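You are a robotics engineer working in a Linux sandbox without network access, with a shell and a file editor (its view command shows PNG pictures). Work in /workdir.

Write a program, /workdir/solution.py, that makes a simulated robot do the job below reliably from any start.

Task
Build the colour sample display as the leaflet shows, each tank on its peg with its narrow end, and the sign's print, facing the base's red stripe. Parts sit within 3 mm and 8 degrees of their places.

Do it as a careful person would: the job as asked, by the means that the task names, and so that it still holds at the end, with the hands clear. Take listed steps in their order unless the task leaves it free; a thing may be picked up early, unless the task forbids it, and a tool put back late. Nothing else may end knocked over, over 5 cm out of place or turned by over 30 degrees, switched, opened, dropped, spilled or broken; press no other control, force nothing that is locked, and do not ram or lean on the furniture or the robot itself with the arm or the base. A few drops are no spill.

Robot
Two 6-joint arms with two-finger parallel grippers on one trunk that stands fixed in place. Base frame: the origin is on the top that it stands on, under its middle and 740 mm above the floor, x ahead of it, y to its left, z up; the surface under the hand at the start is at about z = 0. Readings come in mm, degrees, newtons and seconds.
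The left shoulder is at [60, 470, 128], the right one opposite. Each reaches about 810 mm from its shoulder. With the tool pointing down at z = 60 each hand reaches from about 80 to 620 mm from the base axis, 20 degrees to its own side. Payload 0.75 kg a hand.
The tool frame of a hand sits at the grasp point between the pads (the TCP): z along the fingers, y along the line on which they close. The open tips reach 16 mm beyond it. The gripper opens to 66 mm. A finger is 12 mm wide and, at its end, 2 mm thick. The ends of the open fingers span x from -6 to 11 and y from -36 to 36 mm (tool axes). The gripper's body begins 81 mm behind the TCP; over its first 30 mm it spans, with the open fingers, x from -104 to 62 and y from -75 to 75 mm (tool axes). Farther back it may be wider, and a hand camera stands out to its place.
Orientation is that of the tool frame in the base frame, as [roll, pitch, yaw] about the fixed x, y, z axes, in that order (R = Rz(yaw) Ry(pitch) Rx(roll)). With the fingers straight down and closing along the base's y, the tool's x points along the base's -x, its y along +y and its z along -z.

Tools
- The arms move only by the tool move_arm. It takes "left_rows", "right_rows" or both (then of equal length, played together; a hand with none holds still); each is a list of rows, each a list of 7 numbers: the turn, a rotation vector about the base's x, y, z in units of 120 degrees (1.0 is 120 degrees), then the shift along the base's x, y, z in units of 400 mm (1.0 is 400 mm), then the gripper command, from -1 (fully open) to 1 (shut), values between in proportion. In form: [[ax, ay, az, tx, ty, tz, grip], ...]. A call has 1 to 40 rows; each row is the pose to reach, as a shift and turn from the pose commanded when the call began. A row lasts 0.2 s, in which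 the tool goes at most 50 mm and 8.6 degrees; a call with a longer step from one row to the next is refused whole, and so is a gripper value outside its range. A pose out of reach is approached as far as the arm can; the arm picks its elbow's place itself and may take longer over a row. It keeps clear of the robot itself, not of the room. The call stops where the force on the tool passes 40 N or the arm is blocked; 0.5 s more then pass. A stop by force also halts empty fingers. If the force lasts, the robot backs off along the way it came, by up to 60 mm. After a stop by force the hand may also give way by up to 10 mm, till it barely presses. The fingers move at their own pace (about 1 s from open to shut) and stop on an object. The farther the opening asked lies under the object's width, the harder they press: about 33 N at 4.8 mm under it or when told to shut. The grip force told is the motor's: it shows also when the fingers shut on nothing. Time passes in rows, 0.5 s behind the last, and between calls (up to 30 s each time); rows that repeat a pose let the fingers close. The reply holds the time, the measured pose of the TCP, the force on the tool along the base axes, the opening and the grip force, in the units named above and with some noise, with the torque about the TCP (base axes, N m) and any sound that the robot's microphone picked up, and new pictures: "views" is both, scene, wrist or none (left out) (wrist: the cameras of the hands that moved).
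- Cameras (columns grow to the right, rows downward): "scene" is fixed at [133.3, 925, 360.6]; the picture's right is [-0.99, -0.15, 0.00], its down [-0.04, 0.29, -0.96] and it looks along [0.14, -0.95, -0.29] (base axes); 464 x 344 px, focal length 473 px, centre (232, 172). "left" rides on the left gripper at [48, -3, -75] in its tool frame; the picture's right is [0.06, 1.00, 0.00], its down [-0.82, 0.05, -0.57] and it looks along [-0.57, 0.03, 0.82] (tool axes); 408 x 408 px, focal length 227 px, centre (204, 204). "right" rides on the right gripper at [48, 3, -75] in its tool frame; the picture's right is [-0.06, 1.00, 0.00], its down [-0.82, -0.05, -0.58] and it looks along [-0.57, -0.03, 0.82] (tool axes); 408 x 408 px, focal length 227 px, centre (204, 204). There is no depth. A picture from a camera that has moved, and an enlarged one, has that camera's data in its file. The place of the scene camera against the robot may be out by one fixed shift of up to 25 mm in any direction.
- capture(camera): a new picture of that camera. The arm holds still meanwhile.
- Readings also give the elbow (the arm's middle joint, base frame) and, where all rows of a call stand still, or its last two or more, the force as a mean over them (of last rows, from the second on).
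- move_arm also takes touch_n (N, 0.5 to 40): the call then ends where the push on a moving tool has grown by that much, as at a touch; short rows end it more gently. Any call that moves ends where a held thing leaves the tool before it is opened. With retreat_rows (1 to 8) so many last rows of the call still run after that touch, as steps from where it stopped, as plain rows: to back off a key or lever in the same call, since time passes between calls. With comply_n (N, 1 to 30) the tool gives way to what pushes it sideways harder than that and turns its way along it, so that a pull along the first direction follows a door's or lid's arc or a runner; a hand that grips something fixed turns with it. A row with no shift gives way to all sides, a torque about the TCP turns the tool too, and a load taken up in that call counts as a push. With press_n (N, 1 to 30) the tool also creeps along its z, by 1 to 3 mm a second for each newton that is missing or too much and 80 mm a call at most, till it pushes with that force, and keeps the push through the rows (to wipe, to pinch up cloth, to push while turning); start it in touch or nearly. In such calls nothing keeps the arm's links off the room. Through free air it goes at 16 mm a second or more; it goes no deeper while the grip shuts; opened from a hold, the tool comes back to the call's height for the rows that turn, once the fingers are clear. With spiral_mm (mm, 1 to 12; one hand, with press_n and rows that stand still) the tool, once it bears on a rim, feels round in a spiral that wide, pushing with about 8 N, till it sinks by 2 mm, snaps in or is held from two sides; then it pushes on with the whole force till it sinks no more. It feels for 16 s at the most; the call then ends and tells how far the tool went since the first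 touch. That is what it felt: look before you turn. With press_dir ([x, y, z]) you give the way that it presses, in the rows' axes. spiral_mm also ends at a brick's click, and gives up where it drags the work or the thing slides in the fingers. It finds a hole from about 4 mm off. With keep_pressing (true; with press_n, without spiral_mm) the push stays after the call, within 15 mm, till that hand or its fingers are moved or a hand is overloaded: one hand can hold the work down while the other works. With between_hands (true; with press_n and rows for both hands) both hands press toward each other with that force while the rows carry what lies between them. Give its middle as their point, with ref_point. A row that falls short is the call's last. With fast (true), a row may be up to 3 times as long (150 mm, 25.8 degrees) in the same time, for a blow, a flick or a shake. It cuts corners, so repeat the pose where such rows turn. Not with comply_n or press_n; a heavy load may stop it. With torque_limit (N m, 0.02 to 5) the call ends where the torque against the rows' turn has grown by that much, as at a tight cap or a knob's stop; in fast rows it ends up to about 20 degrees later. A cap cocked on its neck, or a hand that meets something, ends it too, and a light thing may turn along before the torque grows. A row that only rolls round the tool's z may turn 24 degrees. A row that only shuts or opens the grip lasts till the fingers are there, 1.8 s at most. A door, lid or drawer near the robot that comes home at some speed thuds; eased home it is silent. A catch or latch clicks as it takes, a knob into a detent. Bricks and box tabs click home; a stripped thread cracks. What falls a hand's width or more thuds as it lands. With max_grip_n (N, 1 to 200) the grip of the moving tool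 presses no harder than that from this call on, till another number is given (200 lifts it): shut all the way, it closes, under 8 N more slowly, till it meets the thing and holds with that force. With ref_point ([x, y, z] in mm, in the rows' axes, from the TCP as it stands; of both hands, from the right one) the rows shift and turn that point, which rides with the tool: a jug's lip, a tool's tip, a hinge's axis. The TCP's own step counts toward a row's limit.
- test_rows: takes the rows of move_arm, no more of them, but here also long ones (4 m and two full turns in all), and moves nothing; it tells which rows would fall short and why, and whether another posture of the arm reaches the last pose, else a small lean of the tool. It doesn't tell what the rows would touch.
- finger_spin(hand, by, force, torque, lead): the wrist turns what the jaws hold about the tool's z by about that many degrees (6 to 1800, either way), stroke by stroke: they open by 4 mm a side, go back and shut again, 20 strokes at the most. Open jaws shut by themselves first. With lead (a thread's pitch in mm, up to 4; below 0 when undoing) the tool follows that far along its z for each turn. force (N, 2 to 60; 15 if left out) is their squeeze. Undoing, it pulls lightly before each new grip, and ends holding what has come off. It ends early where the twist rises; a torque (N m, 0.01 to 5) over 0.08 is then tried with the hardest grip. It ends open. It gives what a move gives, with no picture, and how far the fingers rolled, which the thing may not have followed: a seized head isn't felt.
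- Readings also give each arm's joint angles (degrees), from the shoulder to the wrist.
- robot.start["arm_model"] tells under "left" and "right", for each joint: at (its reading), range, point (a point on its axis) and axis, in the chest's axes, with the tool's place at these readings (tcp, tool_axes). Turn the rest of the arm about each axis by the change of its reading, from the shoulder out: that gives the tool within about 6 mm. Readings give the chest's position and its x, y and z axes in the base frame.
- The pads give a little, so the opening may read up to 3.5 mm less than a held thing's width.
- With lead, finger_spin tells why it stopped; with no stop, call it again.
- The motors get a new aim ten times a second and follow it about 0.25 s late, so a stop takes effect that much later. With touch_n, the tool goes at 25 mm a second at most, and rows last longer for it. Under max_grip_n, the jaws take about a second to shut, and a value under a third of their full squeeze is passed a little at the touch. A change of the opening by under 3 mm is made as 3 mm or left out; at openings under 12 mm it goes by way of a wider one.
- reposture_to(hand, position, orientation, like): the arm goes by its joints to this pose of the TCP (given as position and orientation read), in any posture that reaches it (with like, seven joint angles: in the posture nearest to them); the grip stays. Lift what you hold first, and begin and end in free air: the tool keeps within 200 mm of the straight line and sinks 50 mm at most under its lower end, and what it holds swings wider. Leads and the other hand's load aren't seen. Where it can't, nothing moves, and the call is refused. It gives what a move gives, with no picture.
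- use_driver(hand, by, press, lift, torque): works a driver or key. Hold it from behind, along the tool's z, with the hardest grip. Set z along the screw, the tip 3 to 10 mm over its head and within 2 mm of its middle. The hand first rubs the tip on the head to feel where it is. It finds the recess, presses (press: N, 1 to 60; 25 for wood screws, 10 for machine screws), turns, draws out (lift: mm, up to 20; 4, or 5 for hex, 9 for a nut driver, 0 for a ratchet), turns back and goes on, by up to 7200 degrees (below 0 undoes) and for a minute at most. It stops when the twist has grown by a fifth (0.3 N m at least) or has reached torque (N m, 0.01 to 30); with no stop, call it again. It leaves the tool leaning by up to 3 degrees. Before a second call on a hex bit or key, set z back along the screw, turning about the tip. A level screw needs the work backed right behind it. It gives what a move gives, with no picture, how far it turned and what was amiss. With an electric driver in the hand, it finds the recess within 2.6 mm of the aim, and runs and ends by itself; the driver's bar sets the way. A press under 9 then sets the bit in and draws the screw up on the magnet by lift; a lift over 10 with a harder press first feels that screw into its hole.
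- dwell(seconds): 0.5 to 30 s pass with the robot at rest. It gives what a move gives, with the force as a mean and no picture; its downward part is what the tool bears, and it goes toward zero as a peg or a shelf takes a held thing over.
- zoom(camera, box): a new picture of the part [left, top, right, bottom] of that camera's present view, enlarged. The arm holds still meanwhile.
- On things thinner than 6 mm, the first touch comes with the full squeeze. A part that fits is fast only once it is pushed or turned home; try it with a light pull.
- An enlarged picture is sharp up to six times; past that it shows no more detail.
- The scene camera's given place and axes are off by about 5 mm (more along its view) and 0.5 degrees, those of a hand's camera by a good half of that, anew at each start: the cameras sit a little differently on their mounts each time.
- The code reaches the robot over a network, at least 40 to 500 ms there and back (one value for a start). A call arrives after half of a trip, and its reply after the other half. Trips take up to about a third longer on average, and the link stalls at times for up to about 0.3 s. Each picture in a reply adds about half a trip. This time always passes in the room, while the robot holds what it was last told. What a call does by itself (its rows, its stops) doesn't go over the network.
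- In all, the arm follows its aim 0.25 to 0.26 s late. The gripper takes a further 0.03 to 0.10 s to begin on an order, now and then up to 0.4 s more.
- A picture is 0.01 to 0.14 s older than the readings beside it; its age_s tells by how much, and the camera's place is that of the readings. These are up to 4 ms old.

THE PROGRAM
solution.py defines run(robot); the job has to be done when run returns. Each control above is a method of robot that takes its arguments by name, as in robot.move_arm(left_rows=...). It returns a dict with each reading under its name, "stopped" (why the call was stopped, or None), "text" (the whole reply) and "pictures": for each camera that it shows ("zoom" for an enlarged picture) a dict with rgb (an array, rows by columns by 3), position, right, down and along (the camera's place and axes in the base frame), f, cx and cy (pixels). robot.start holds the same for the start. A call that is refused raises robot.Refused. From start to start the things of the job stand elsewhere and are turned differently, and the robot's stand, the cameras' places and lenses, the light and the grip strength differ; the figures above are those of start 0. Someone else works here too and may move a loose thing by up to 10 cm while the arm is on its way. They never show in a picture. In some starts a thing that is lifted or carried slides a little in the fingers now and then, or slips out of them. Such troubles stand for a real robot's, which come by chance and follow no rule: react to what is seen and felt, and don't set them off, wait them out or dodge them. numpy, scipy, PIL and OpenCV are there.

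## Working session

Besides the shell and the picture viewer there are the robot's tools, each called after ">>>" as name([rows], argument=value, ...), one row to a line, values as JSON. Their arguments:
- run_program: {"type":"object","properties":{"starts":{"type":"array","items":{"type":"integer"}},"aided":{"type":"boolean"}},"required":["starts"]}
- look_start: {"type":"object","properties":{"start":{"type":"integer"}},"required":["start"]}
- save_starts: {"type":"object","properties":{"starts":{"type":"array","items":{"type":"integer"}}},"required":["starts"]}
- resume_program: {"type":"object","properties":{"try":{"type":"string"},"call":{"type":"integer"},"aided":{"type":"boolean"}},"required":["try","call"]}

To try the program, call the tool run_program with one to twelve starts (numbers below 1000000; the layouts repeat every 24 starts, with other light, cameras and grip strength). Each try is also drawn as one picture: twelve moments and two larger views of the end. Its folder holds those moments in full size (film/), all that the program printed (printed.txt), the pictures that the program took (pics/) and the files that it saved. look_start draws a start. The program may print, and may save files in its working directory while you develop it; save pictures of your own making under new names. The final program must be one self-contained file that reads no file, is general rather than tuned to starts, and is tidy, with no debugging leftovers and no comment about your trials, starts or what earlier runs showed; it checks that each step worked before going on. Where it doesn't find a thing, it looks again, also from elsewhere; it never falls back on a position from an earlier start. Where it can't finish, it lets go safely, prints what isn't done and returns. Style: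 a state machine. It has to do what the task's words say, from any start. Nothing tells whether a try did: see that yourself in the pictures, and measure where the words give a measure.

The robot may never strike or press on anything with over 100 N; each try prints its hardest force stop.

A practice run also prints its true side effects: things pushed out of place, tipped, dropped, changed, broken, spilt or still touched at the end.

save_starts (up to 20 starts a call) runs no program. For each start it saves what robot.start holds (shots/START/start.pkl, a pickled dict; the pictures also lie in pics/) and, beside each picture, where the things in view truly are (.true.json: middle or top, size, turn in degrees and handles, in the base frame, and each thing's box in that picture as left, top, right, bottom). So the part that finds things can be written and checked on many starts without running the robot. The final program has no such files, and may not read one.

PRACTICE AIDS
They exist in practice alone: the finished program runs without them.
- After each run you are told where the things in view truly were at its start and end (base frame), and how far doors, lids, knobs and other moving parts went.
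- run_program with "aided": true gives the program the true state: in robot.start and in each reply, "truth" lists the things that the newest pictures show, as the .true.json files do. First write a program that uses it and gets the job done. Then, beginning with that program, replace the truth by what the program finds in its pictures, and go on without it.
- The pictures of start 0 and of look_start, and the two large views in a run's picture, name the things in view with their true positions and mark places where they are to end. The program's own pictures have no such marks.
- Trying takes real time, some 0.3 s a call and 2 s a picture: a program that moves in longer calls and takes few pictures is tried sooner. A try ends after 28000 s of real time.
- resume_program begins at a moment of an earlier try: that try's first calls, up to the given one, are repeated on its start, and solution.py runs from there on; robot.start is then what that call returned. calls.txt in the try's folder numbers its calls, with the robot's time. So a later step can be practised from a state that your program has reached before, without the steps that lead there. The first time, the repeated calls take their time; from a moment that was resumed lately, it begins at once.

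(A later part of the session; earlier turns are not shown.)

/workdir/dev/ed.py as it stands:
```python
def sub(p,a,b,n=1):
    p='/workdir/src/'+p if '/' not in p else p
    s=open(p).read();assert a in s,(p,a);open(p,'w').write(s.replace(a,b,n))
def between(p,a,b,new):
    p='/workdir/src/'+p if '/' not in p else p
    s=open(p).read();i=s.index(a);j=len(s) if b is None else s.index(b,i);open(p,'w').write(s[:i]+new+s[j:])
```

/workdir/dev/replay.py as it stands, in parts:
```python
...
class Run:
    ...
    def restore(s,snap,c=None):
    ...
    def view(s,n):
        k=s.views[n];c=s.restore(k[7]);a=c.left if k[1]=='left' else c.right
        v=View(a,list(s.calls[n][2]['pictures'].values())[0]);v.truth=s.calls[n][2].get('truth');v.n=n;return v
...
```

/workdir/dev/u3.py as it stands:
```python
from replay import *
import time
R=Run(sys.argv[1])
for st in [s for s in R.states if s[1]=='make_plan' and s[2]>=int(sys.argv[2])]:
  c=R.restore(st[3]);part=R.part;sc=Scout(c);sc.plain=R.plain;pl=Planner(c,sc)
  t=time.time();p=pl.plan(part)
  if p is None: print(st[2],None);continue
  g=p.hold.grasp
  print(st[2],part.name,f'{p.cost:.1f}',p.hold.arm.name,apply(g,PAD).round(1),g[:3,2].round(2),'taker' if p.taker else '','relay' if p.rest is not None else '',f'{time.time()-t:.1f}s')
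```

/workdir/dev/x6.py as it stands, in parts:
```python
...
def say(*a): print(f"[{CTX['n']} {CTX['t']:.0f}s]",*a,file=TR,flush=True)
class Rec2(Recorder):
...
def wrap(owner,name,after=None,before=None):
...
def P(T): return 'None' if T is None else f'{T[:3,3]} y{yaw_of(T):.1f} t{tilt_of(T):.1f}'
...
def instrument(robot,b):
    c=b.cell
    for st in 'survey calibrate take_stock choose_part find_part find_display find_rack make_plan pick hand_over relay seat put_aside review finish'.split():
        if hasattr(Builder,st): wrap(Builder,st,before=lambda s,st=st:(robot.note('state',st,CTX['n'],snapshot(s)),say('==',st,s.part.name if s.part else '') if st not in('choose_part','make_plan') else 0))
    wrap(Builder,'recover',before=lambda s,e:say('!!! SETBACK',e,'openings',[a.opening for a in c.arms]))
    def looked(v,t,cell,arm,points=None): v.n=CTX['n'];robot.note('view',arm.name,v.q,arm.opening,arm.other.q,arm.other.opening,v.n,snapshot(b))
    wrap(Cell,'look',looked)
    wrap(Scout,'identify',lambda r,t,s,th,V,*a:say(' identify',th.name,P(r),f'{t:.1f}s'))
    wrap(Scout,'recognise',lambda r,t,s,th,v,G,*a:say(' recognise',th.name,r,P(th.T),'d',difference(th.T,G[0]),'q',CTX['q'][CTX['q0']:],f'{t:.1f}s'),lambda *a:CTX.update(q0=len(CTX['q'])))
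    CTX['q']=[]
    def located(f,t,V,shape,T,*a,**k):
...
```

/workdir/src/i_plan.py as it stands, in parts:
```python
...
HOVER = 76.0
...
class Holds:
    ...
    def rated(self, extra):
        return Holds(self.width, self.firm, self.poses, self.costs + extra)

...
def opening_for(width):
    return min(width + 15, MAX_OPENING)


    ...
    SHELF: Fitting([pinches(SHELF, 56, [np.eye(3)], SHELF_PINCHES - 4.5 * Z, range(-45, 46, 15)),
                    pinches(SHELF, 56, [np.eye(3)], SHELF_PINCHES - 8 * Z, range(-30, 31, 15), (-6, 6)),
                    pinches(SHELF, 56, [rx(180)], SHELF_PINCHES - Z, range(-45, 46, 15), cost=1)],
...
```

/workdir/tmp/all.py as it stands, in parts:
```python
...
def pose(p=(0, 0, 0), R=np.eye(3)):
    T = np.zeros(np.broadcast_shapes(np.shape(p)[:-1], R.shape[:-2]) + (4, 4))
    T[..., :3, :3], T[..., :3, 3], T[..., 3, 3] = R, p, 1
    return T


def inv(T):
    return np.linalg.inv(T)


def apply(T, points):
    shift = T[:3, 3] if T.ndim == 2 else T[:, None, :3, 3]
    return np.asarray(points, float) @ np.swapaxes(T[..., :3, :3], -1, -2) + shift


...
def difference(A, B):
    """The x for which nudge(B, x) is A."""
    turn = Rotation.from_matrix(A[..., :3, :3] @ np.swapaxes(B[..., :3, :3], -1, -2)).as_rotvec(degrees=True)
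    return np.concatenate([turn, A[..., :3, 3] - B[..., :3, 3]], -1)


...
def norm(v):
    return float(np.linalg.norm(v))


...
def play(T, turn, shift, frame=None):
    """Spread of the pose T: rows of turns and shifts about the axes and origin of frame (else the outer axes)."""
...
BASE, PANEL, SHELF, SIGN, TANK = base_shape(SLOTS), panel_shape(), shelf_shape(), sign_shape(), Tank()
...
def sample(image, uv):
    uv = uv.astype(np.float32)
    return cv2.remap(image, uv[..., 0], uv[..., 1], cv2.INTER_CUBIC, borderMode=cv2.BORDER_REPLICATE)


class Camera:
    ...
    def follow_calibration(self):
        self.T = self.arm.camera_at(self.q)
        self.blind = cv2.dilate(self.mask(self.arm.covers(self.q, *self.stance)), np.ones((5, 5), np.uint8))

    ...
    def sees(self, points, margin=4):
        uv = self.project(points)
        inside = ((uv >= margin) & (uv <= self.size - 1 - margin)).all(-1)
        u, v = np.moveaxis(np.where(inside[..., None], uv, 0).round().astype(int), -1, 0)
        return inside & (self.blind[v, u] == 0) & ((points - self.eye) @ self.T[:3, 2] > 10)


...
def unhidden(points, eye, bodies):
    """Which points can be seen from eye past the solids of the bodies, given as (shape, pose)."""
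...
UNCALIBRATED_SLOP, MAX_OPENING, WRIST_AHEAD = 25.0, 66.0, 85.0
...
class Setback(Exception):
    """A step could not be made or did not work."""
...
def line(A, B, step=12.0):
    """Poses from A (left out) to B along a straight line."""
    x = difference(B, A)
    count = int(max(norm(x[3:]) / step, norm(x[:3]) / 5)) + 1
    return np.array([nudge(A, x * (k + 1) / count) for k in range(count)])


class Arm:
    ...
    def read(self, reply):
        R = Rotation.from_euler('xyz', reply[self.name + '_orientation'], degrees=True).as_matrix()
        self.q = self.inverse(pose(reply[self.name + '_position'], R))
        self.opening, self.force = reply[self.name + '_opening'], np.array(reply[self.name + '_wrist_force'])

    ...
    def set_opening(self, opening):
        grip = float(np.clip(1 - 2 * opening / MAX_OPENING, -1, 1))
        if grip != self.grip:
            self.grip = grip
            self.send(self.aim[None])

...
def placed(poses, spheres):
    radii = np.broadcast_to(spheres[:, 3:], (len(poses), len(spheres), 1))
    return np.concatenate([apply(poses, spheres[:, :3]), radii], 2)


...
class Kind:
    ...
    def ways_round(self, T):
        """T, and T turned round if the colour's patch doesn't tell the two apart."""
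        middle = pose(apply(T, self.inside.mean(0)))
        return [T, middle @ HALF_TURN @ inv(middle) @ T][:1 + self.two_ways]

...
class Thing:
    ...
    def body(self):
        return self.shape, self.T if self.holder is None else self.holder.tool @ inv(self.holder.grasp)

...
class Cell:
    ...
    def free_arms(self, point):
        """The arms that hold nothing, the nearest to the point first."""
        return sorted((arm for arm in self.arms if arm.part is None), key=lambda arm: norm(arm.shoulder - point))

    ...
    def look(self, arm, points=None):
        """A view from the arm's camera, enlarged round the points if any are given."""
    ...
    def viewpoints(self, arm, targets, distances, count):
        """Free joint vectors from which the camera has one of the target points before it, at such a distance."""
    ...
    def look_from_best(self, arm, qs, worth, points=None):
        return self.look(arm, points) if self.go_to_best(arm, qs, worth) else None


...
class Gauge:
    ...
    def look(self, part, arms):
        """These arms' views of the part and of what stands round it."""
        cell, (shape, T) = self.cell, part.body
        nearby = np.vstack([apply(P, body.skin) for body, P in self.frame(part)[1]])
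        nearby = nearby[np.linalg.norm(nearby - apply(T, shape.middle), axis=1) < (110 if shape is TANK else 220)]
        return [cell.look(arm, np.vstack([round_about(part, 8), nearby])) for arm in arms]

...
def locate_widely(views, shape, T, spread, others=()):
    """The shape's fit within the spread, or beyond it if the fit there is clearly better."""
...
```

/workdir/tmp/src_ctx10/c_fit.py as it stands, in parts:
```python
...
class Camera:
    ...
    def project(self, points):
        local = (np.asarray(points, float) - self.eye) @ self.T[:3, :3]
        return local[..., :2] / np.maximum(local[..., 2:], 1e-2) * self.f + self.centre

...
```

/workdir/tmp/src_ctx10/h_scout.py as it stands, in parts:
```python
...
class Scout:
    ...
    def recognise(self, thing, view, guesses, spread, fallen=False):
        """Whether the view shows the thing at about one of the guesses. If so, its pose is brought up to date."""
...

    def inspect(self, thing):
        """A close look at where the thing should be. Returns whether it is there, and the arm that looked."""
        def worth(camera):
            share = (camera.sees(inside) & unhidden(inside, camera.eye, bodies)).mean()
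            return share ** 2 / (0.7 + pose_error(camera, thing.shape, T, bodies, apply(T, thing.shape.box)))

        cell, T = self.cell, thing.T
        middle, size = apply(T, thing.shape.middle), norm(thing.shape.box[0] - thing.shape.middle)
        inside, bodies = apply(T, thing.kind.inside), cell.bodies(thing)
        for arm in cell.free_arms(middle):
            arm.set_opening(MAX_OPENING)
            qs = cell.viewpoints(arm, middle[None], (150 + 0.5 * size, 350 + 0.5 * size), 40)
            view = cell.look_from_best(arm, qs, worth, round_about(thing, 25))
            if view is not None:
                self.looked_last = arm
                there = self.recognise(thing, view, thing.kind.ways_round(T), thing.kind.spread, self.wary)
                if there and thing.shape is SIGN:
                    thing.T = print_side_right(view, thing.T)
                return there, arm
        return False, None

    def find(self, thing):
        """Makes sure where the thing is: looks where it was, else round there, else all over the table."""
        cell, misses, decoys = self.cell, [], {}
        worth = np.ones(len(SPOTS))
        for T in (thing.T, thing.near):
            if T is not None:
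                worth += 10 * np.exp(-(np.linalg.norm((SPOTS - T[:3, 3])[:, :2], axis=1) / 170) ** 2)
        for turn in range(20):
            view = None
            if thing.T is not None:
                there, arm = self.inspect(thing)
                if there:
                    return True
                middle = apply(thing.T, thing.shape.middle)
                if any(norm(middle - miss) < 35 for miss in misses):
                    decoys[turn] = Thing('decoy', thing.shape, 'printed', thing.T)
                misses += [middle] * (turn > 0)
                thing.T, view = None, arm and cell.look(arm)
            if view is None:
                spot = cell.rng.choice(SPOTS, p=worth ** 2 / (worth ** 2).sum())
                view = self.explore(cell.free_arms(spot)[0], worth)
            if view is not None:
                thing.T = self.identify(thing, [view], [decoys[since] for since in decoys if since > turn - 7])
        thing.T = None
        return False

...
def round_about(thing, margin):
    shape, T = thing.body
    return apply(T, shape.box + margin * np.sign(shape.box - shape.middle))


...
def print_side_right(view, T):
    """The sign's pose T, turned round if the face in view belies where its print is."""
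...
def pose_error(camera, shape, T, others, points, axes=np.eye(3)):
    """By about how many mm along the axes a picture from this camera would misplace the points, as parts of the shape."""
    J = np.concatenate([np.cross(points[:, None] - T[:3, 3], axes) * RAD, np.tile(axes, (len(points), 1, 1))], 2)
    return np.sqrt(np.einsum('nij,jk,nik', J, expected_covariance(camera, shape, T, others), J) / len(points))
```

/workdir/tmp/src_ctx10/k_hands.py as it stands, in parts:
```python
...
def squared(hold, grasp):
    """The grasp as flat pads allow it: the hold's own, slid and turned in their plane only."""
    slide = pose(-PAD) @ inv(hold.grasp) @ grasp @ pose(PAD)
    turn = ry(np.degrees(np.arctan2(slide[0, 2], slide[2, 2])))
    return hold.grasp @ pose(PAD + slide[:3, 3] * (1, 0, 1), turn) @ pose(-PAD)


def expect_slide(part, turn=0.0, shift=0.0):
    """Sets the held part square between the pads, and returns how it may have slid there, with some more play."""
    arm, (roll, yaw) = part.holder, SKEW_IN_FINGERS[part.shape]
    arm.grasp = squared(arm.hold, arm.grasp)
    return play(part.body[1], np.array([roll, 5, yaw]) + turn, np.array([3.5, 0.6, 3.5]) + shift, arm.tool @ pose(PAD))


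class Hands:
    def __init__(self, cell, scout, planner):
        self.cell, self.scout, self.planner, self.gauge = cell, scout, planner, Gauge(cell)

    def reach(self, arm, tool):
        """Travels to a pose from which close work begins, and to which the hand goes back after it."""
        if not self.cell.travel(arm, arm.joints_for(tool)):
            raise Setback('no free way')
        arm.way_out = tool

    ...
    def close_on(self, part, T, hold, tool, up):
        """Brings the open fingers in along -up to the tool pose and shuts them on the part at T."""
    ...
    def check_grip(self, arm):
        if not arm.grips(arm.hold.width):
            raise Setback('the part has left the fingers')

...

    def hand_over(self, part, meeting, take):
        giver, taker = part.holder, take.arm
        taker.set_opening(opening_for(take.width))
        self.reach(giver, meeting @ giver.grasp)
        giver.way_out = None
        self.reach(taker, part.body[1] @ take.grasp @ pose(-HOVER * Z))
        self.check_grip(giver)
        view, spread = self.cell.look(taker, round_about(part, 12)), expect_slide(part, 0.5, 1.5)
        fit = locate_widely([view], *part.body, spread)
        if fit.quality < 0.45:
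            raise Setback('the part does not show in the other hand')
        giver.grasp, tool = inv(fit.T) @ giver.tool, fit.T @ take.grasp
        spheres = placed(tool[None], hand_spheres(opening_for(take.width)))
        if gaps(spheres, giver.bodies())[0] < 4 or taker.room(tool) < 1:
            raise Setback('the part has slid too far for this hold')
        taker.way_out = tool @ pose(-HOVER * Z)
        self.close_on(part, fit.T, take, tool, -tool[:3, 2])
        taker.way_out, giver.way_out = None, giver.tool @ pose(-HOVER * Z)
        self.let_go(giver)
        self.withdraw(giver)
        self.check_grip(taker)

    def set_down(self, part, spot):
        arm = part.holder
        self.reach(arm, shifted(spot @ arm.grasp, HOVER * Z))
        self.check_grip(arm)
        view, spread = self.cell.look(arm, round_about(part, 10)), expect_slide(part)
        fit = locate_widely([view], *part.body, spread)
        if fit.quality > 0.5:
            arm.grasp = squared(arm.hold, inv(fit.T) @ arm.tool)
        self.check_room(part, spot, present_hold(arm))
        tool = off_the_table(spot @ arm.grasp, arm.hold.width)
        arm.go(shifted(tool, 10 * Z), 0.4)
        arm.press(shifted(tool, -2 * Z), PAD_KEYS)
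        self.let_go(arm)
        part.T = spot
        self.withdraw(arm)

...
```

```bash
cd /workdir/dev && cat > v4.py <<'E'
from replay import *
np.set_printoptions(precision=1,suppress=True,linewidth=200)
R=Run('24_138')
for f in R.fits:
    if 114<=f[-1]<=137: print(f[1],f[3],difference(f[5],f[4]),round(f[6],2))
for n in range(114,137):
    name,k,r=R.calls[n]
    print(n,name,[ (x,len(k[x])) for x in k if 'rows' in x],r.get('right_opening'),r.get('left_opening'),r.get('right_wrist_force'),r.get('left_wrist_force'))
ims=[]
for n in R.views:
    if 114<=n<=137:
        v=R.view(n);im=v.rgb.copy() if hasattr(v,'rgb') else None
        print(n,list(R.calls[n][2]['pictures'].values())[0].get('file'))
E
python3 v4.py; cat ../src/c_fit.py | sed -n 1,120p
```

```text
[120] PANEL [ 2.6 -1.   0.  -0.4 -3.7 -1.6] 0.84
[120] PANEL [ 7.5 -2.9  0.9  6.3 14.7 -1.4] 0.76
[131] PANEL [ 3.4 -0.5 -1.1  0.5  1.7 -4.2] 0.75
[131] PANEL [ -3.   -0.5  -0.   -2.7  -5.8 -20.2] 0.82
114 move_arm [('left_rows', 5)] 66.1 5.3 [2.0, 1.6, -0.7] [-0.1, 0.0, -6.0]
115 move_arm [('right_rows', 1)] 20.7 5.3 [4.8, 3.3, 1.0] [0.9, -0.7, -5.0]
116 move_arm [('right_rows', 12)] 20.7 5.3 [4.9, 3.4, 2.9] [1.0, -0.5, -4.3]
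117 move_arm [('left_rows', 8)] 20.7 5.3 [4.0, 3.0, 1.9] [-9.2, 6.7, -6.9]
118 move_arm [('left_rows', 11)] 20.7 5.3 [3.1, 1.9, 1.9] [-9.4, 17.6, -5.7]
119 move_arm [('right_rows', 18)] 20.7 5.3 [0.0, -1.6, 3.5] [-9.7, 14.3, -4.2]
120 zoom [] None None None None
121 move_arm [('right_rows', 5)] 20.7 5.3 [-0.7, 1.5, 2.9] [-7.8, 13.3, -4.0]
122 move_arm [('right_rows', 2)] 20.7 5.3 [-5.2, -4.8, -0.7] [-7.2, 12.2, -3.7]
123 move_arm [('right_rows', 2)] 20.7 5.3 [-4.2, -2.8, -0.3] [-6.6, 10.9, -3.1]
124 move_arm [('right_rows', 2)] 20.7 5.3 [-0.6, 1.3, 2.2] [-6.7, 11.6, -2.7]
125 move_arm [('right_rows', 1)] 0.0 5.3 [2.1, -1.2, 3.4] [-6.2, 10.8, -3.4]
126 move_arm [('right_rows', 1)] 19.9 5.3 [-1.1, -1.1, 1.8] [-6.5, 10.3, -2.6]
127 move_arm [('right_rows', 6)] 19.9 5.3 [0.4, 0.9, -4.8] [-5.1, 9.1, -3.4]
128 move_arm [('right_rows', 1)] 19.9 5.3 [0.5, 0.9, -3.0] [-4.5, 9.0, -1.8]
129 move_arm [('left_rows', 5)] 19.9 5.3 [0.6, 2.1, -4.4] [9.7, -14.7, 0.7]
130 move_arm [('right_rows', 5)] 19.9 5.3 [-6.7, -3.4, -3.3] [10.5, -14.0, 0.3]
131 zoom [] None None None None
132 move_arm [('right_rows', 6)] 19.9 5.3 [0.2, -0.6, 3.2] [7.7, -12.5, 0.1]
133 move_arm [('right_rows', 2)] 19.9 5.3 [0.9, -0.1, 2.9] [8.5, -12.3, -0.3]
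134 move_arm [('right_rows', 2)] 19.9 5.3 [-0.1, -0.5, 3.2] [7.7, -10.7, -0.4]
135 move_arm [('right_rows', 2)] 19.9 5.3 [-0.6, -1.6, 1.3] [7.2, -11.2, -1.0]
136 move_arm [('right_rows', 1)] 5.3 5.3 [0.0, 0.2, 2.2] [7.0, -11.1, -1.1]
120 /workdir/runs/024_start138/pics/147_zoom.png
131 /workdir/runs/024_start138/pics/158_zoom.png


# ----------------------------------------------------------------------------------------------
# Pictures, and fitting a known shape to their edges
# ----------------------------------------------------------------------------------------------
BINS = 8
POINTS_ALIKE = 6  # so many neighbours along an edge share their error


def sample(image, uv):
    uv = uv.astype(np.float32)
    return cv2.remap(image, uv[..., 0], uv[..., 1], cv2.INTER_CUBIC, borderMode=cv2.BORDER_REPLICATE)


class Camera:
    """An arm's camera at the joint vector q: its pose T, and as blind what the robot itself hides."""

    def __init__(self, arm, q, picture=None):
        picture = picture or arm.robot.start['pictures'][arm.name]
        self.arm, self.q, self.f = arm, q, picture['f']
        self.stance = arm.opening, arm.other.q, arm.other.opening
        self.centre = np.array([picture['cx'], picture['cy']]) - 0.5
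        self.size = np.array(picture['rgb'].shape[1::-1])
        self.follow_calibration()

    def follow_calibration(self):
        self.T = self.arm.camera_at(self.q)
        self.blind = cv2.dilate(self.mask(self.arm.covers(self.q, *self.stance)), np.ones((5, 5), np.uint8))

    @property
    def eye(self):
        return self.T[:3, 3]

    def moved(self, M):
        camera = copy.copy(self)
        camera.T = M @ self.T
        return camera

    def project(self, points):
        local = (np.asarray(points, float) - self.eye) @ self.T[:3, :3]
        return local[..., :2] / np.maximum(local[..., 2:], 1e-2) * self.f + self.centre

    def mask(self, solids):
        """The pixels that these convex solids, given by their corners, take up."""
        mask = np.zeros(self.size[::-1], np.uint8)
        for corners in solids:
            depth = (corners - self.eye) @ self.T[:3, 2] - 4
            front, behind = corners[depth > 0], corners[depth <= 0]
            if len(front):
                share = depth[depth > 0, None] / (depth[depth > 0, None] - depth[depth <= 0])
                cuts = front[:, None] + share[..., None] * (behind - front[:, None])
                uv = np.clip(self.project(np.vstack([front, cuts.reshape(-1, 3)])), -30000, 30000)
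                cv2.fillConvexPoly(mask, cv2.convexHull(np.round(uv).astype(np.int32)), 1)
        return mask

    def jacobian(self, points, origin):
        """How the pixels of points move when their body is nudged about origin: (n, 2, 6)."""
        local = (points - self.eye) @ self.T[:3, :3]
        axes, depth = self.T[:3, :3].T, local[:, 2, None, None]
        shift = self.f / depth * (axes[:2] - local[:, :2, None] / depth * axes[2])
        return np.concatenate([np.cross((points - origin)[:, None], shift) * RAD, shift], 2)

    def rays(self, uv):
        xy = (np.asarray(uv, float) - self.centre) / self.f
        return np.concatenate([xy, np.ones(xy.shape[:-1] + (1,))], -1) @ self.T[:3, :3].T

    def on_plane(self, uv, height):
        rays = self.rays(uv)
        return self.eye + rays * ((height - self.eye[2]) / np.minimum(rays[..., 2:], -1e-3))

    def sees(self, points, margin=4):
        uv = self.project(points)
        inside = ((uv >= margin) & (uv <= self.size - 1 - margin)).all(-1)
        u, v = np.moveaxis(np.where(inside[..., None], uv, 0).round().astype(int), -1, 0)
        return inside & (self.blind[v, u] == 0) & ((points - self.eye) @ self.T[:3, 2] > 10)


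class View(Camera):
    """A camera with the picture that it has just taken."""

    def __init__(self, arm, picture):
        super().__init__(arm, arm.q, picture)
        self.rgb = picture['rgb']
        self.image = cv2.GaussianBlur(16 * np.sqrt(self.rgb.astype(np.float32) + 6), (0, 0), 0.8)
        gx, gy = (cv2.Sobel(self.image, cv2.CV_32F, *d) / 8 for d in ((1, 0), (0, 1)))
        strongest = (gx ** 2 + gy ** 2).argmax(2)[..., None]
        self.gx, self.gy = (np.take_along_axis(g, strongest, 2)[..., 0] for g in (gx, gy))
        self.noise = max(0.35, float(np.percentile(np.hypot(self.gx, self.gy), 35)))
        self.distances = self.hues = self.shade = None

    def edge_distances(self):
        """Per direction of its normal, the distance to the nearest edge: (weak/strong, BINS, rows, cols)."""
        if self.distances is None:
            direction = np.arctan2(self.gy, self.gx) / np.pi * BINS
            gx, gy = (self.gx * 64).astype(np.int16), (self.gy * 64).astype(np.int16)
            self.distances = np.empty((2, BINS) + self.blind.shape, np.uint8)
            for level, limit in enumerate((1.0 + 2 * self.noise, 4.5 + 2 * self.noise)):
                edges = (cv2.Canny(gx, gy, 48 * limit, 64 * limit, L2gradient=True) > 0) & (self.blind == 0)
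                for k in range(BINS):
                    mine = edges & (abs((direction - k + BINS / 2) % BINS - BINS / 2) < 0.9)
                    distance = cv2.distanceTransform((~mine).astype(np.uint8), cv2.DIST_L2, 5)
                    self.distances[level, k] = 4 * np.minimum(distance, 63)
        return self.distances

    def edges_across(self, uv, normals, reach):
        """Along each normal: where the likeliest edge within reach lies, and how clear it is (0..1)."""
        steps = np.arange(-reach - 1, reach + 1.01, 0.5)
        along = normals[:, None] * steps[:, None] + uv[:, None]
        side = normals[:, None, ::-1] * [-2, 2]
        profile = sum(sample(self.image, along + k * side) for k in (-1, 0, 1)) / 3
        slope = np.linalg.norm(profile[:, 2:] - profile[:, :-2], axis=2)
        middle, steps = slope[:, 1:-1], steps[2:-2]
        peaks = (middle >= slope[:, 2:]) & (middle > slope[:, :-2])
        best = (peaks * np.sqrt(middle) * np.exp(-(steps / (0.75 * reach)) ** 2)).argmax(1)
        rows = np.arange(len(uv))
        a, b, c = (slope[rows, best + k] for k in range(3))
        offset = steps[best] + np.clip(0.25 * (a - c) / (a - 2 * b + c - 1e-9), -0.25, 0.25)
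        floor = 0.8 + 2 * self.noise
        return offset, peaks[rows, best] * np.clip((b - floor) / (1.5 * floor), 0, 1)
```

```bash
cd /workdir/dev && cat > v5.py <<'E'
from replay import *
R=Run('24_138');ims=[]
for n in(120,131):
    v=R.view(n);F=[f for f in R.fits if f[1]==[n]]
    row=[cv2.resize(v.rgb,None,fx=1.2,fy=1.2)]
    for f in F:
        im=cv2.resize(v.rgb,None,fx=1.2,fy=1.2)
        for T,col in((f[4],(0,0,255)),(f[5],(0,255,0))):
            for a,b in PANEL.edges:
                p=((v.project(apply(T,[a,b]))+.5)*1.2).astype(int);cv2.line(im,tuple(map(int,p[0])),tuple(map(int,p[1])),col,1)
        row.append(im)
    ims.append(np.hstack(row))
from PIL import Image
Image.fromarray(np.vstack(ims)).save('../tmp/v5.png')
E
python3 v5.py; sed -n 120,290p ../src/c_fit.py
```

```text
def unhidden(points, eye, bodies):
    """Which points can be seen from eye past the solids of the bodies, given as (shape, pose)."""
    clear = np.ones(len(points), bool)
    for shape, T in bodies:
        back = inv(T)
        local, origin = apply(back, points), apply(back, eye)
        ways = unit(local - origin)
        aside = np.linalg.norm(np.cross(ways, shape.middle - origin), axis=1)
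        close = np.flatnonzero(clear & (aside < norm(shape.box[0] - shape.middle)))
        local = local[close]
        near = local @ shape.planes[:, :, :3].reshape(-1, 3).T + shape.planes[:, :, 3].ravel() + 0.1
        near = near.reshape((len(local),) + shape.planes.shape[:2])
        far = shape.planes[:, :, :3] @ origin + shape.planes[:, :, 3] + 0.1
        crossing = near / (near - far + 1e-12)
        enter = np.where(near > far, crossing, 0).max(2, initial=0)
        leave = np.where(near < far, crossing, 1).min(2, initial=1)
        clear[close] = ~(enter < leave).any(1)
    return clear


def outline(view, shape, T, others, spacing):
    """The shape's edge points that the view should show, in the shape's frame, with their normals there."""
    points, tangents = shape.edge_points(view, T, spacing)
    world = apply(T, points)
    keep = np.flatnonzero(view.sees(world))
    keep = keep[unhidden(world[keep], view.eye, [(shape, T), *others])]
    along = view.project(world[keep] + 0.01 * tangents[keep] @ T[:3, :3].T) - view.project(world[keep])
    return points[keep], unit(along[:, ::-1] * [-1, 1])


class Fit:
    """A fitted pose T, its covariance, and the share of the expected edge points that were found.

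    loose is the nudge against which the fewest of the expected points were found, and weakest their share.
    """

    def __init__(self, T, covariance, agreement, loose=None, weakest=1.0):
        self.T, self.covariance, self.loose, self.weakest = T, covariance, loose, weakest
        self.found = float(agreement.sum())
        self.quality, self.score = self.found / (len(agreement) + 4), 2 * self.found - len(agreement)


def edge_misses(view, shape, T, others, reach, origin):
    """For each point of the outline: how a nudge about origin moves it, how far off its edge lies, and how clearly."""
    points, normals = outline(view, shape, T, others, 4)
    if not len(points):
        return np.zeros((0, 6)), np.zeros(0), np.zeros(0)
    world = apply(T, points)
    return (np.einsum('ni,nij->nj', normals, view.jacobian(world, origin)),
            *view.edges_across(view.project(world), normals, reach))


def robust_step(misses, information, away, reach):
    """One Gauss-Newton step that disregards stray edges, its Hessian, and how well each point then agrees."""
    J, offset, weight = map(np.concatenate, zip(*misses))
    step = np.zeros(len(away))
    for scale in np.geomspace(reach, reach / 4, 5):
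        robust = weight / (1 + ((offset - J @ step) / scale) ** 2) ** 2
        hessian = (J.T * robust) @ J + information
        step = np.linalg.solve(hessian, J.T @ (robust * offset) - information @ away)
    return step, hessian, np.sqrt(weight) * np.exp(-((offset - J @ step) / 1.3) ** 4)


def information_of(spread):
    return np.linalg.inv(spread.T @ spread + 1e-6 * np.eye(6))


def refine(views, shape, T, prior, spread, others=(), reaches=(5, 3, 2, 2)):
    """Draws the outline onto the edges next to it, tied loosely to the prior pose."""
    for reach in reaches:
        misses = [edge_misses(view, shape, T, others, reach, T[:3, 3]) for view in views]
        step, hessian, agreement = robust_step(misses, information_of(spread), difference(T, prior), reach)
        T = nudge(T, step)
    J, known = np.vstack([J for J, _, _ in misses]), information_of(spread)
    shares, ways = eigh((J.T * agreement) @ J + 20 * known, J.T @ J + 20 * known)
    loose = ways[:, 0] / np.sqrt(ways[:, 0] @ known @ ways[:, 0])
    return Fit(T, np.linalg.inv(hessian), agreement, loose, shares[0])


def relate(sightings, spreads, x, origin, reaches):
    """Refines several small motions x about origin at once, each tied to nought by its spread.

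    A sighting is (view, shape, pose, what may hide it, the sign with which each motion shifts it in that view).
    Returns the motions, their covariance, and for each sighting how well its points agree.
    """
    information = POINTS_ALIKE * block_diag(*map(information_of, spreads))
    for reach in reaches:
        misses = []
        for view, shape, T, others, signs in sightings:
            J, *seen = edge_misses(view, shape, motion(signs @ x, origin) @ T, others, reach, origin)
            misses.append((np.kron(signs, J), *seen))
        step, hessian, agreement = robust_step(misses, information, x.ravel(), reach)
        x = x + step.reshape(x.shape)
    ends = np.cumsum([len(J) for J, _, _ in misses])
    return x, POINTS_ALIKE * np.linalg.inv(hessian), np.split(agreement, ends[:-1])


def search(views, shape, T, spread, others, rng):
    """A few well-separated poses within the spread at which the outline meets edges of its direction."""
    probes, across = [], []
    for view in views:
        points, normals = outline(view, shape, T, others, 4)
        pick = rng.permutation(len(points))[:300 // len(views)]
        if len(pick):
            world = apply(T, points[pick])
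            direction = np.round(np.arctan2(normals[pick, 1], normals[pick, 0]) / np.pi * BINS).astype(int) % BINS
            probes.append((view, view.project(world), view.jacobian(world, T[:3, 3]) @ spread.T, direction))
            across.append(np.einsum('ni,nij->nj', normals[pick], probes[-1][2]))
    if not probes:
        return [T]
    flow, across = np.concatenate([probe[2] for probe in probes]).reshape(-1, len(spread)), np.vstack(across)
    metric = flow.T @ flow / len(across)
    gains, modes = np.linalg.eigh(metric)
    gains = np.sqrt(np.maximum(gains, 1e-9))
    leverage = (across * np.linalg.solve(across.T @ across + 30 * np.eye(len(spread)), across.T).T).sum(1)
    weights = (0.25 / len(across) + 0.25 * leverage / (leverage.sum() + 1e-9)).astype(np.float32)

    def score(z, blur):
        closeness = np.exp(-0.5 * (np.arange(256) / 4 / blur) ** 2).astype(np.float32)
        marks = []
        for view, uv, J, direction in probes:
            moved = (z @ J.reshape(-1, len(spread)).T).reshape(len(z), -1, 2) + uv + 0.5
            u, v = (np.clip(moved[..., k], 0, view.size[k] - 1).astype(int) for k in range(2))
            marks.append(closeness[view.edge_distances()[:, direction, v, u]].sum(0))
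        return np.hstack(marks) @ weights - 0.006 * (z ** 2).sum(1)

    def leaders(z, blur, count):
        z, chosen = z[np.argsort(-score(z, blur))], []
        while len(z) and len(chosen) < count:
            chosen.append(z[0])
            gap = z - z[0]
            z = z[((gap @ metric) * gap).sum(1) > (1.2 * blur) ** 2]
        return np.array(chosen)

    blur = np.clip(gains[-1] / 2.5, 1.5, 12)
    z = leaders(np.vstack([np.zeros(len(spread)), 1.2 * rng.standard_normal((1500, len(spread)))]), blur, 12)
    for blur in np.geomspace(blur, 1.2, 6):
        jitter = rng.standard_normal((len(z), 70, len(spread))) * np.minimum(0.55 * blur / gains, 0.5)
        z = leaders(np.vstack([z, (z[:, None] + jitter @ modes.T).reshape(-1, len(spread))]), blur, 10)
    values = score(z, blur)
    return [nudge(T, x) for x in z[values > values[0] - 0.12][:4] @ spread]


def locate(views, shape, T, spread, others=(), enough=0.8):
    """The best fit of the shape within the spread round T."""
    def merit(fit):
        away = difference(fit.T, T)
        return fit.quality + 0.1 * fit.weakest - 0.002 * away @ information_of(spread) @ away

    def improved(fit, centre, ways):
        starts = search(views, shape, centre, ways, others, rng)
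        return max([fit] + [refine(views, shape, start, T, spread, others, (4, 2, 2)) for start in starts], key=merit)

    best, rng = refine(views, shape, T, T, spread, others), np.random.default_rng(0)
    if best.quality < enough:
        best = improved(best, T, spread)
    if best.quality < enough:
        best = improved(best, best.T, spread / 2)
    if best.weakest < 0.4:
        best = improved(best, best.T, 3 * best.loose[None])
    return best
```

View /workdir/tmp/v5.png

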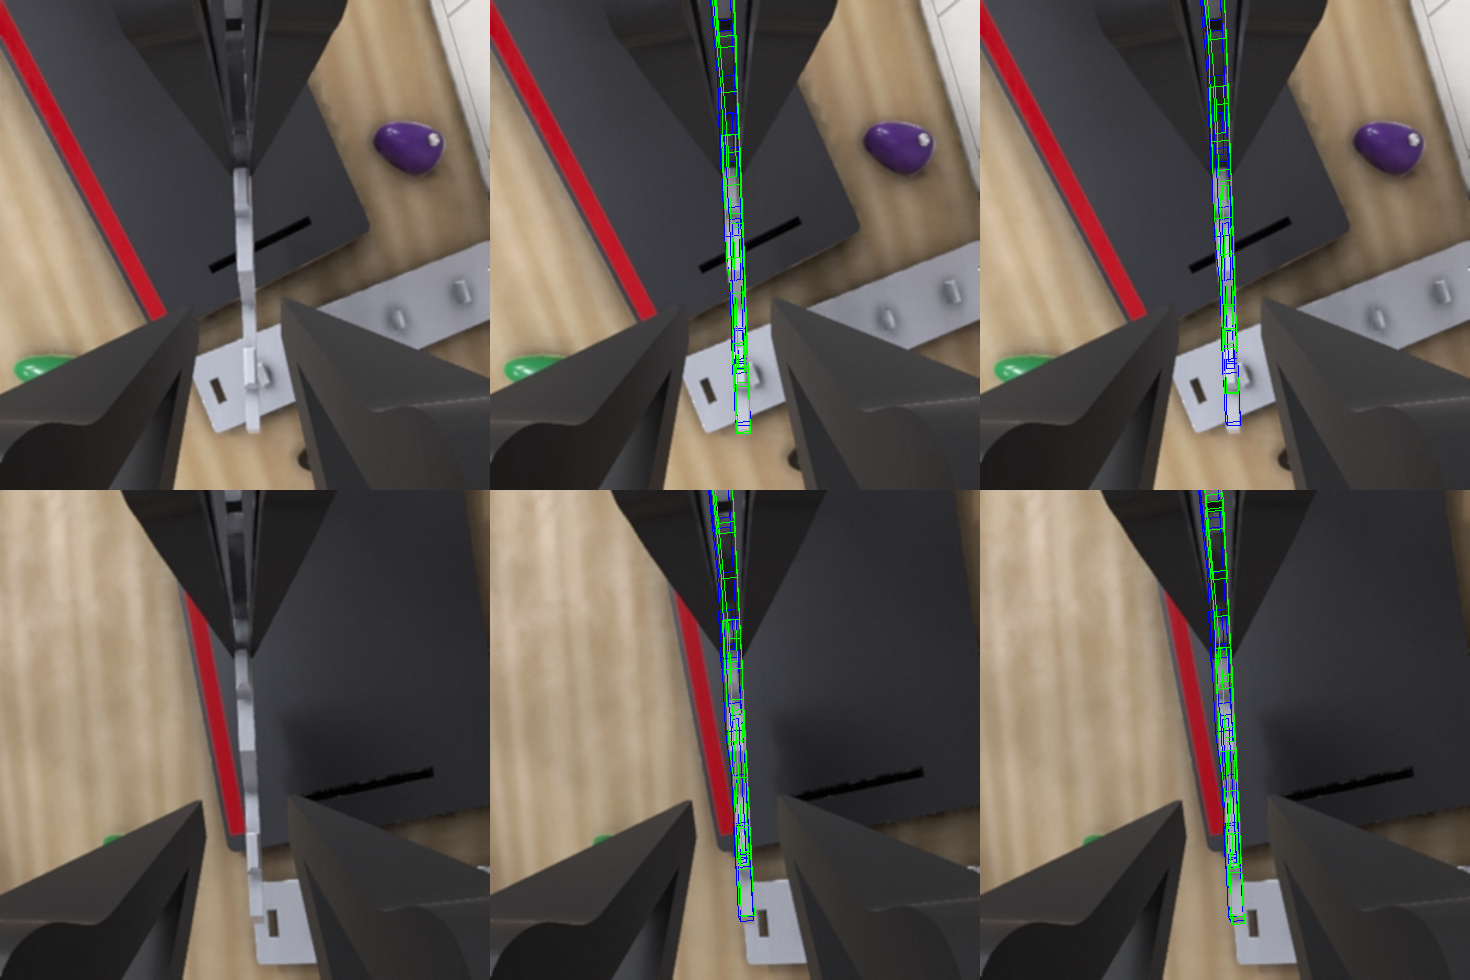

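```bash
cd /workdir && cat > dev/e1.py <<'E'
from ed import *
sub('i_plan.py','range(-30, 31, 15), (-6, 6)),','range(-30, 31, 15), (-6, 6)).rated(4),')
between('h_scout.py','    def inspect(self, thing):','    def find(self, thing):','''    def look_closely(self, arm, thing):
        """A view from where the arm's camera best shows how the thing lies, or None if it can't get there."""
        def worth(camera):
            share = (camera.sees(inside) & unhidden(inside, camera.eye, bodies)).mean()
            return share ** 2 / (0.7 + pose_error(camera, shape, T, bodies, apply(T, shape.box)))

        cell, (shape, T) = self.cell, thing.body
        inside, bodies, size = apply(T, thing.kind.inside), cell.bodies(thing), norm(shape.box[0] - shape.middle)
        arm.set_opening(MAX_OPENING)
        qs = cell.viewpoints(arm, apply(T, [shape.middle]), (150 + 0.5 * size, 350 + 0.5 * size), 40)
        return cell.look_from_best(arm, qs, worth, round_about(thing, 25))

    def inspect(self, thing):
        """A close look at where the thing should be. Returns whether it is there, and the arm that looked."""
        for arm in self.cell.free_arms(apply(thing.T, thing.shape.middle)):
            view = self.look_closely(arm, thing)
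            if view is not None:
                self.looked_last = arm
                there = self.recognise(thing, view, thing.kind.ways_round(thing.T), thing.kind.spread, self.wary)
                if there and thing.shape is SIGN:
                    thing.T = print_side_right(view, thing.T)
                return there, arm
        return False, None

''')
sub('k_hands.py','''class Hands:''','''def find_in_hand(part, view, spread):
    """Whether the view shows the held part within the spread. If so, the grasp on it is brought up to date."""
    fit = locate_widely([view], *part.body, spread)
    if fit.quality > 0.48:
        part.holder.grasp = inv(fit.T) @ part.holder.tool
    return fit.quality > 0.48


class Hands:''')
between('k_hands.py','    def hand_over(','        spheres = placed(tool[None]','''    def hand_over(self, part, meeting, take):
        """The taker first looks from aside, since on its way in it sees a flat part only edge-on."""
        giver, taker = part.holder, take.arm
        self.reach(giver, meeting @ giver.grasp)
        giver.way_out = None
        view = self.scout.look_closely(taker, part)
        known = view is not None and find_in_hand(part, view, expect_slide(part, 0.5, 1.5))
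        taker.set_opening(opening_for(take.width))
        self.check_grip(giver)
        self.reach(taker, part.body[1] @ take.grasp @ pose(-HOVER * Z))
        spread = play(part.body[1], 0.8, 2) if known else expect_slide(part, 0.5, 1.5)
        if not find_in_hand(part, self.cell.look(taker, round_about(part, 12)), spread):
            raise Setback('the part does not show in the other hand')
        tool = part.body[1] @ take.grasp
''')
sub('k_hands.py','self.close_on(part, fit.T, take, tool, -tool[:3, 2])','self.close_on(part, tool @ inv(take.grasp), take, tool, -tool[:3, 2])')
sub('k_hands.py','''        view, spread = self.cell.look(arm, round_about(part, 10)), expect_slide(part)
        fit = locate_widely([view], *part.body, spread)
        if fit.quality > 0.5:
            arm.grasp = squared(arm.hold, inv(fit.T) @ arm.tool)
''','''        find_in_hand(part, self.cell.look(arm, round_about(part, 10)), expect_slide(part))
        arm.grasp = squared(arm.hold, arm.grasp)
''')
E
python3 -c "import sys;sys.path.insert(0,'dev');exec(open('dev/e1.py').read())"
cat >> dev/x6.py <<'E'
def _fih(r,t,part,view,spread):
    F=CTX['fits'][CTX['f1']:];say('  in hand',r,[(round(float(f.quality),2),difference(f.T,T)) for f,T in F])
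wrap(globals(),'find_in_hand',_fih,lambda *a:CTX.update(f1=len(CTX.get('fits',[]))))
E
python3 dev/build.py dev/x6.py; cd dev; python3 u3.py 21_112 155; python3 f1.py 2 | cut -c1-200 & cat > v6.py <<'E'
from replay import *
from PIL import Image
tiles=[]
for run in [f'23_{s}' for s in range(124,136)]+[f'24_{s}' for s in range(136,148)]:
    R=Run(run);st=[s for s in R.states if s[1]=='choose_part'][0];c=R.restore(st[3]);T=c.leaflet.T
    if T is None: print(run,'no leaflet');continue
    u,v=np.meshgrid(np.linspace(-210,210,315),np.linspace(1,0,240));P=apply(T,np.stack([u,183*v,3+261*v],-1).reshape(-1,3));best=None
    for n in R.views:
        k=R.views[n]
        if n>330: break
        if R.calls[n][0]!='capture': continue
        V=R.view(n);V.arm.errors=st[3]['arms'][V.arm is c.right]['errors'];V.follow_calibration()
        s=V.sees(P[::97]).mean()**3/norm(V.eye-P.mean(0))
        if best is None or s>best[0]: best=s,V
    V=best[1];tiles.append(sample(V.rgb,V.project(P).reshape(240,315,2)))
    cv2.putText(tiles[-1],run[3:],(2,12),0,.45,(255,0,0))
pickle.dump(tiles,open('../tmp/leaf.pkl','wb'))
tiles+=[tiles[0]*0]*(25-len(tiles))
Image.fromarray(np.vstack([np.hstack(tiles[i:i+5]) for i in range(0,25,5)])).save('../tmp/v6.png')
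E
python3 v6.py; wait
```

```text
155 shelf 10.3 left [ 0.   0.  -4.4] [-0.   -0.1  -0.99]   0.5s
157 shelf 10.2 left [ 0.   0.  -4.4] [-0.   -0.1  -0.99]   0.5s
159 shelf 10.2 left [ 0.   0.  -4.4] [-0.   -0.1  -0.99]   0.4s
2 13 calls 487 rows 2044 67s ['side panel: the fingers did not get round the part', 'purple tank: the fingers did not get round the part']
```

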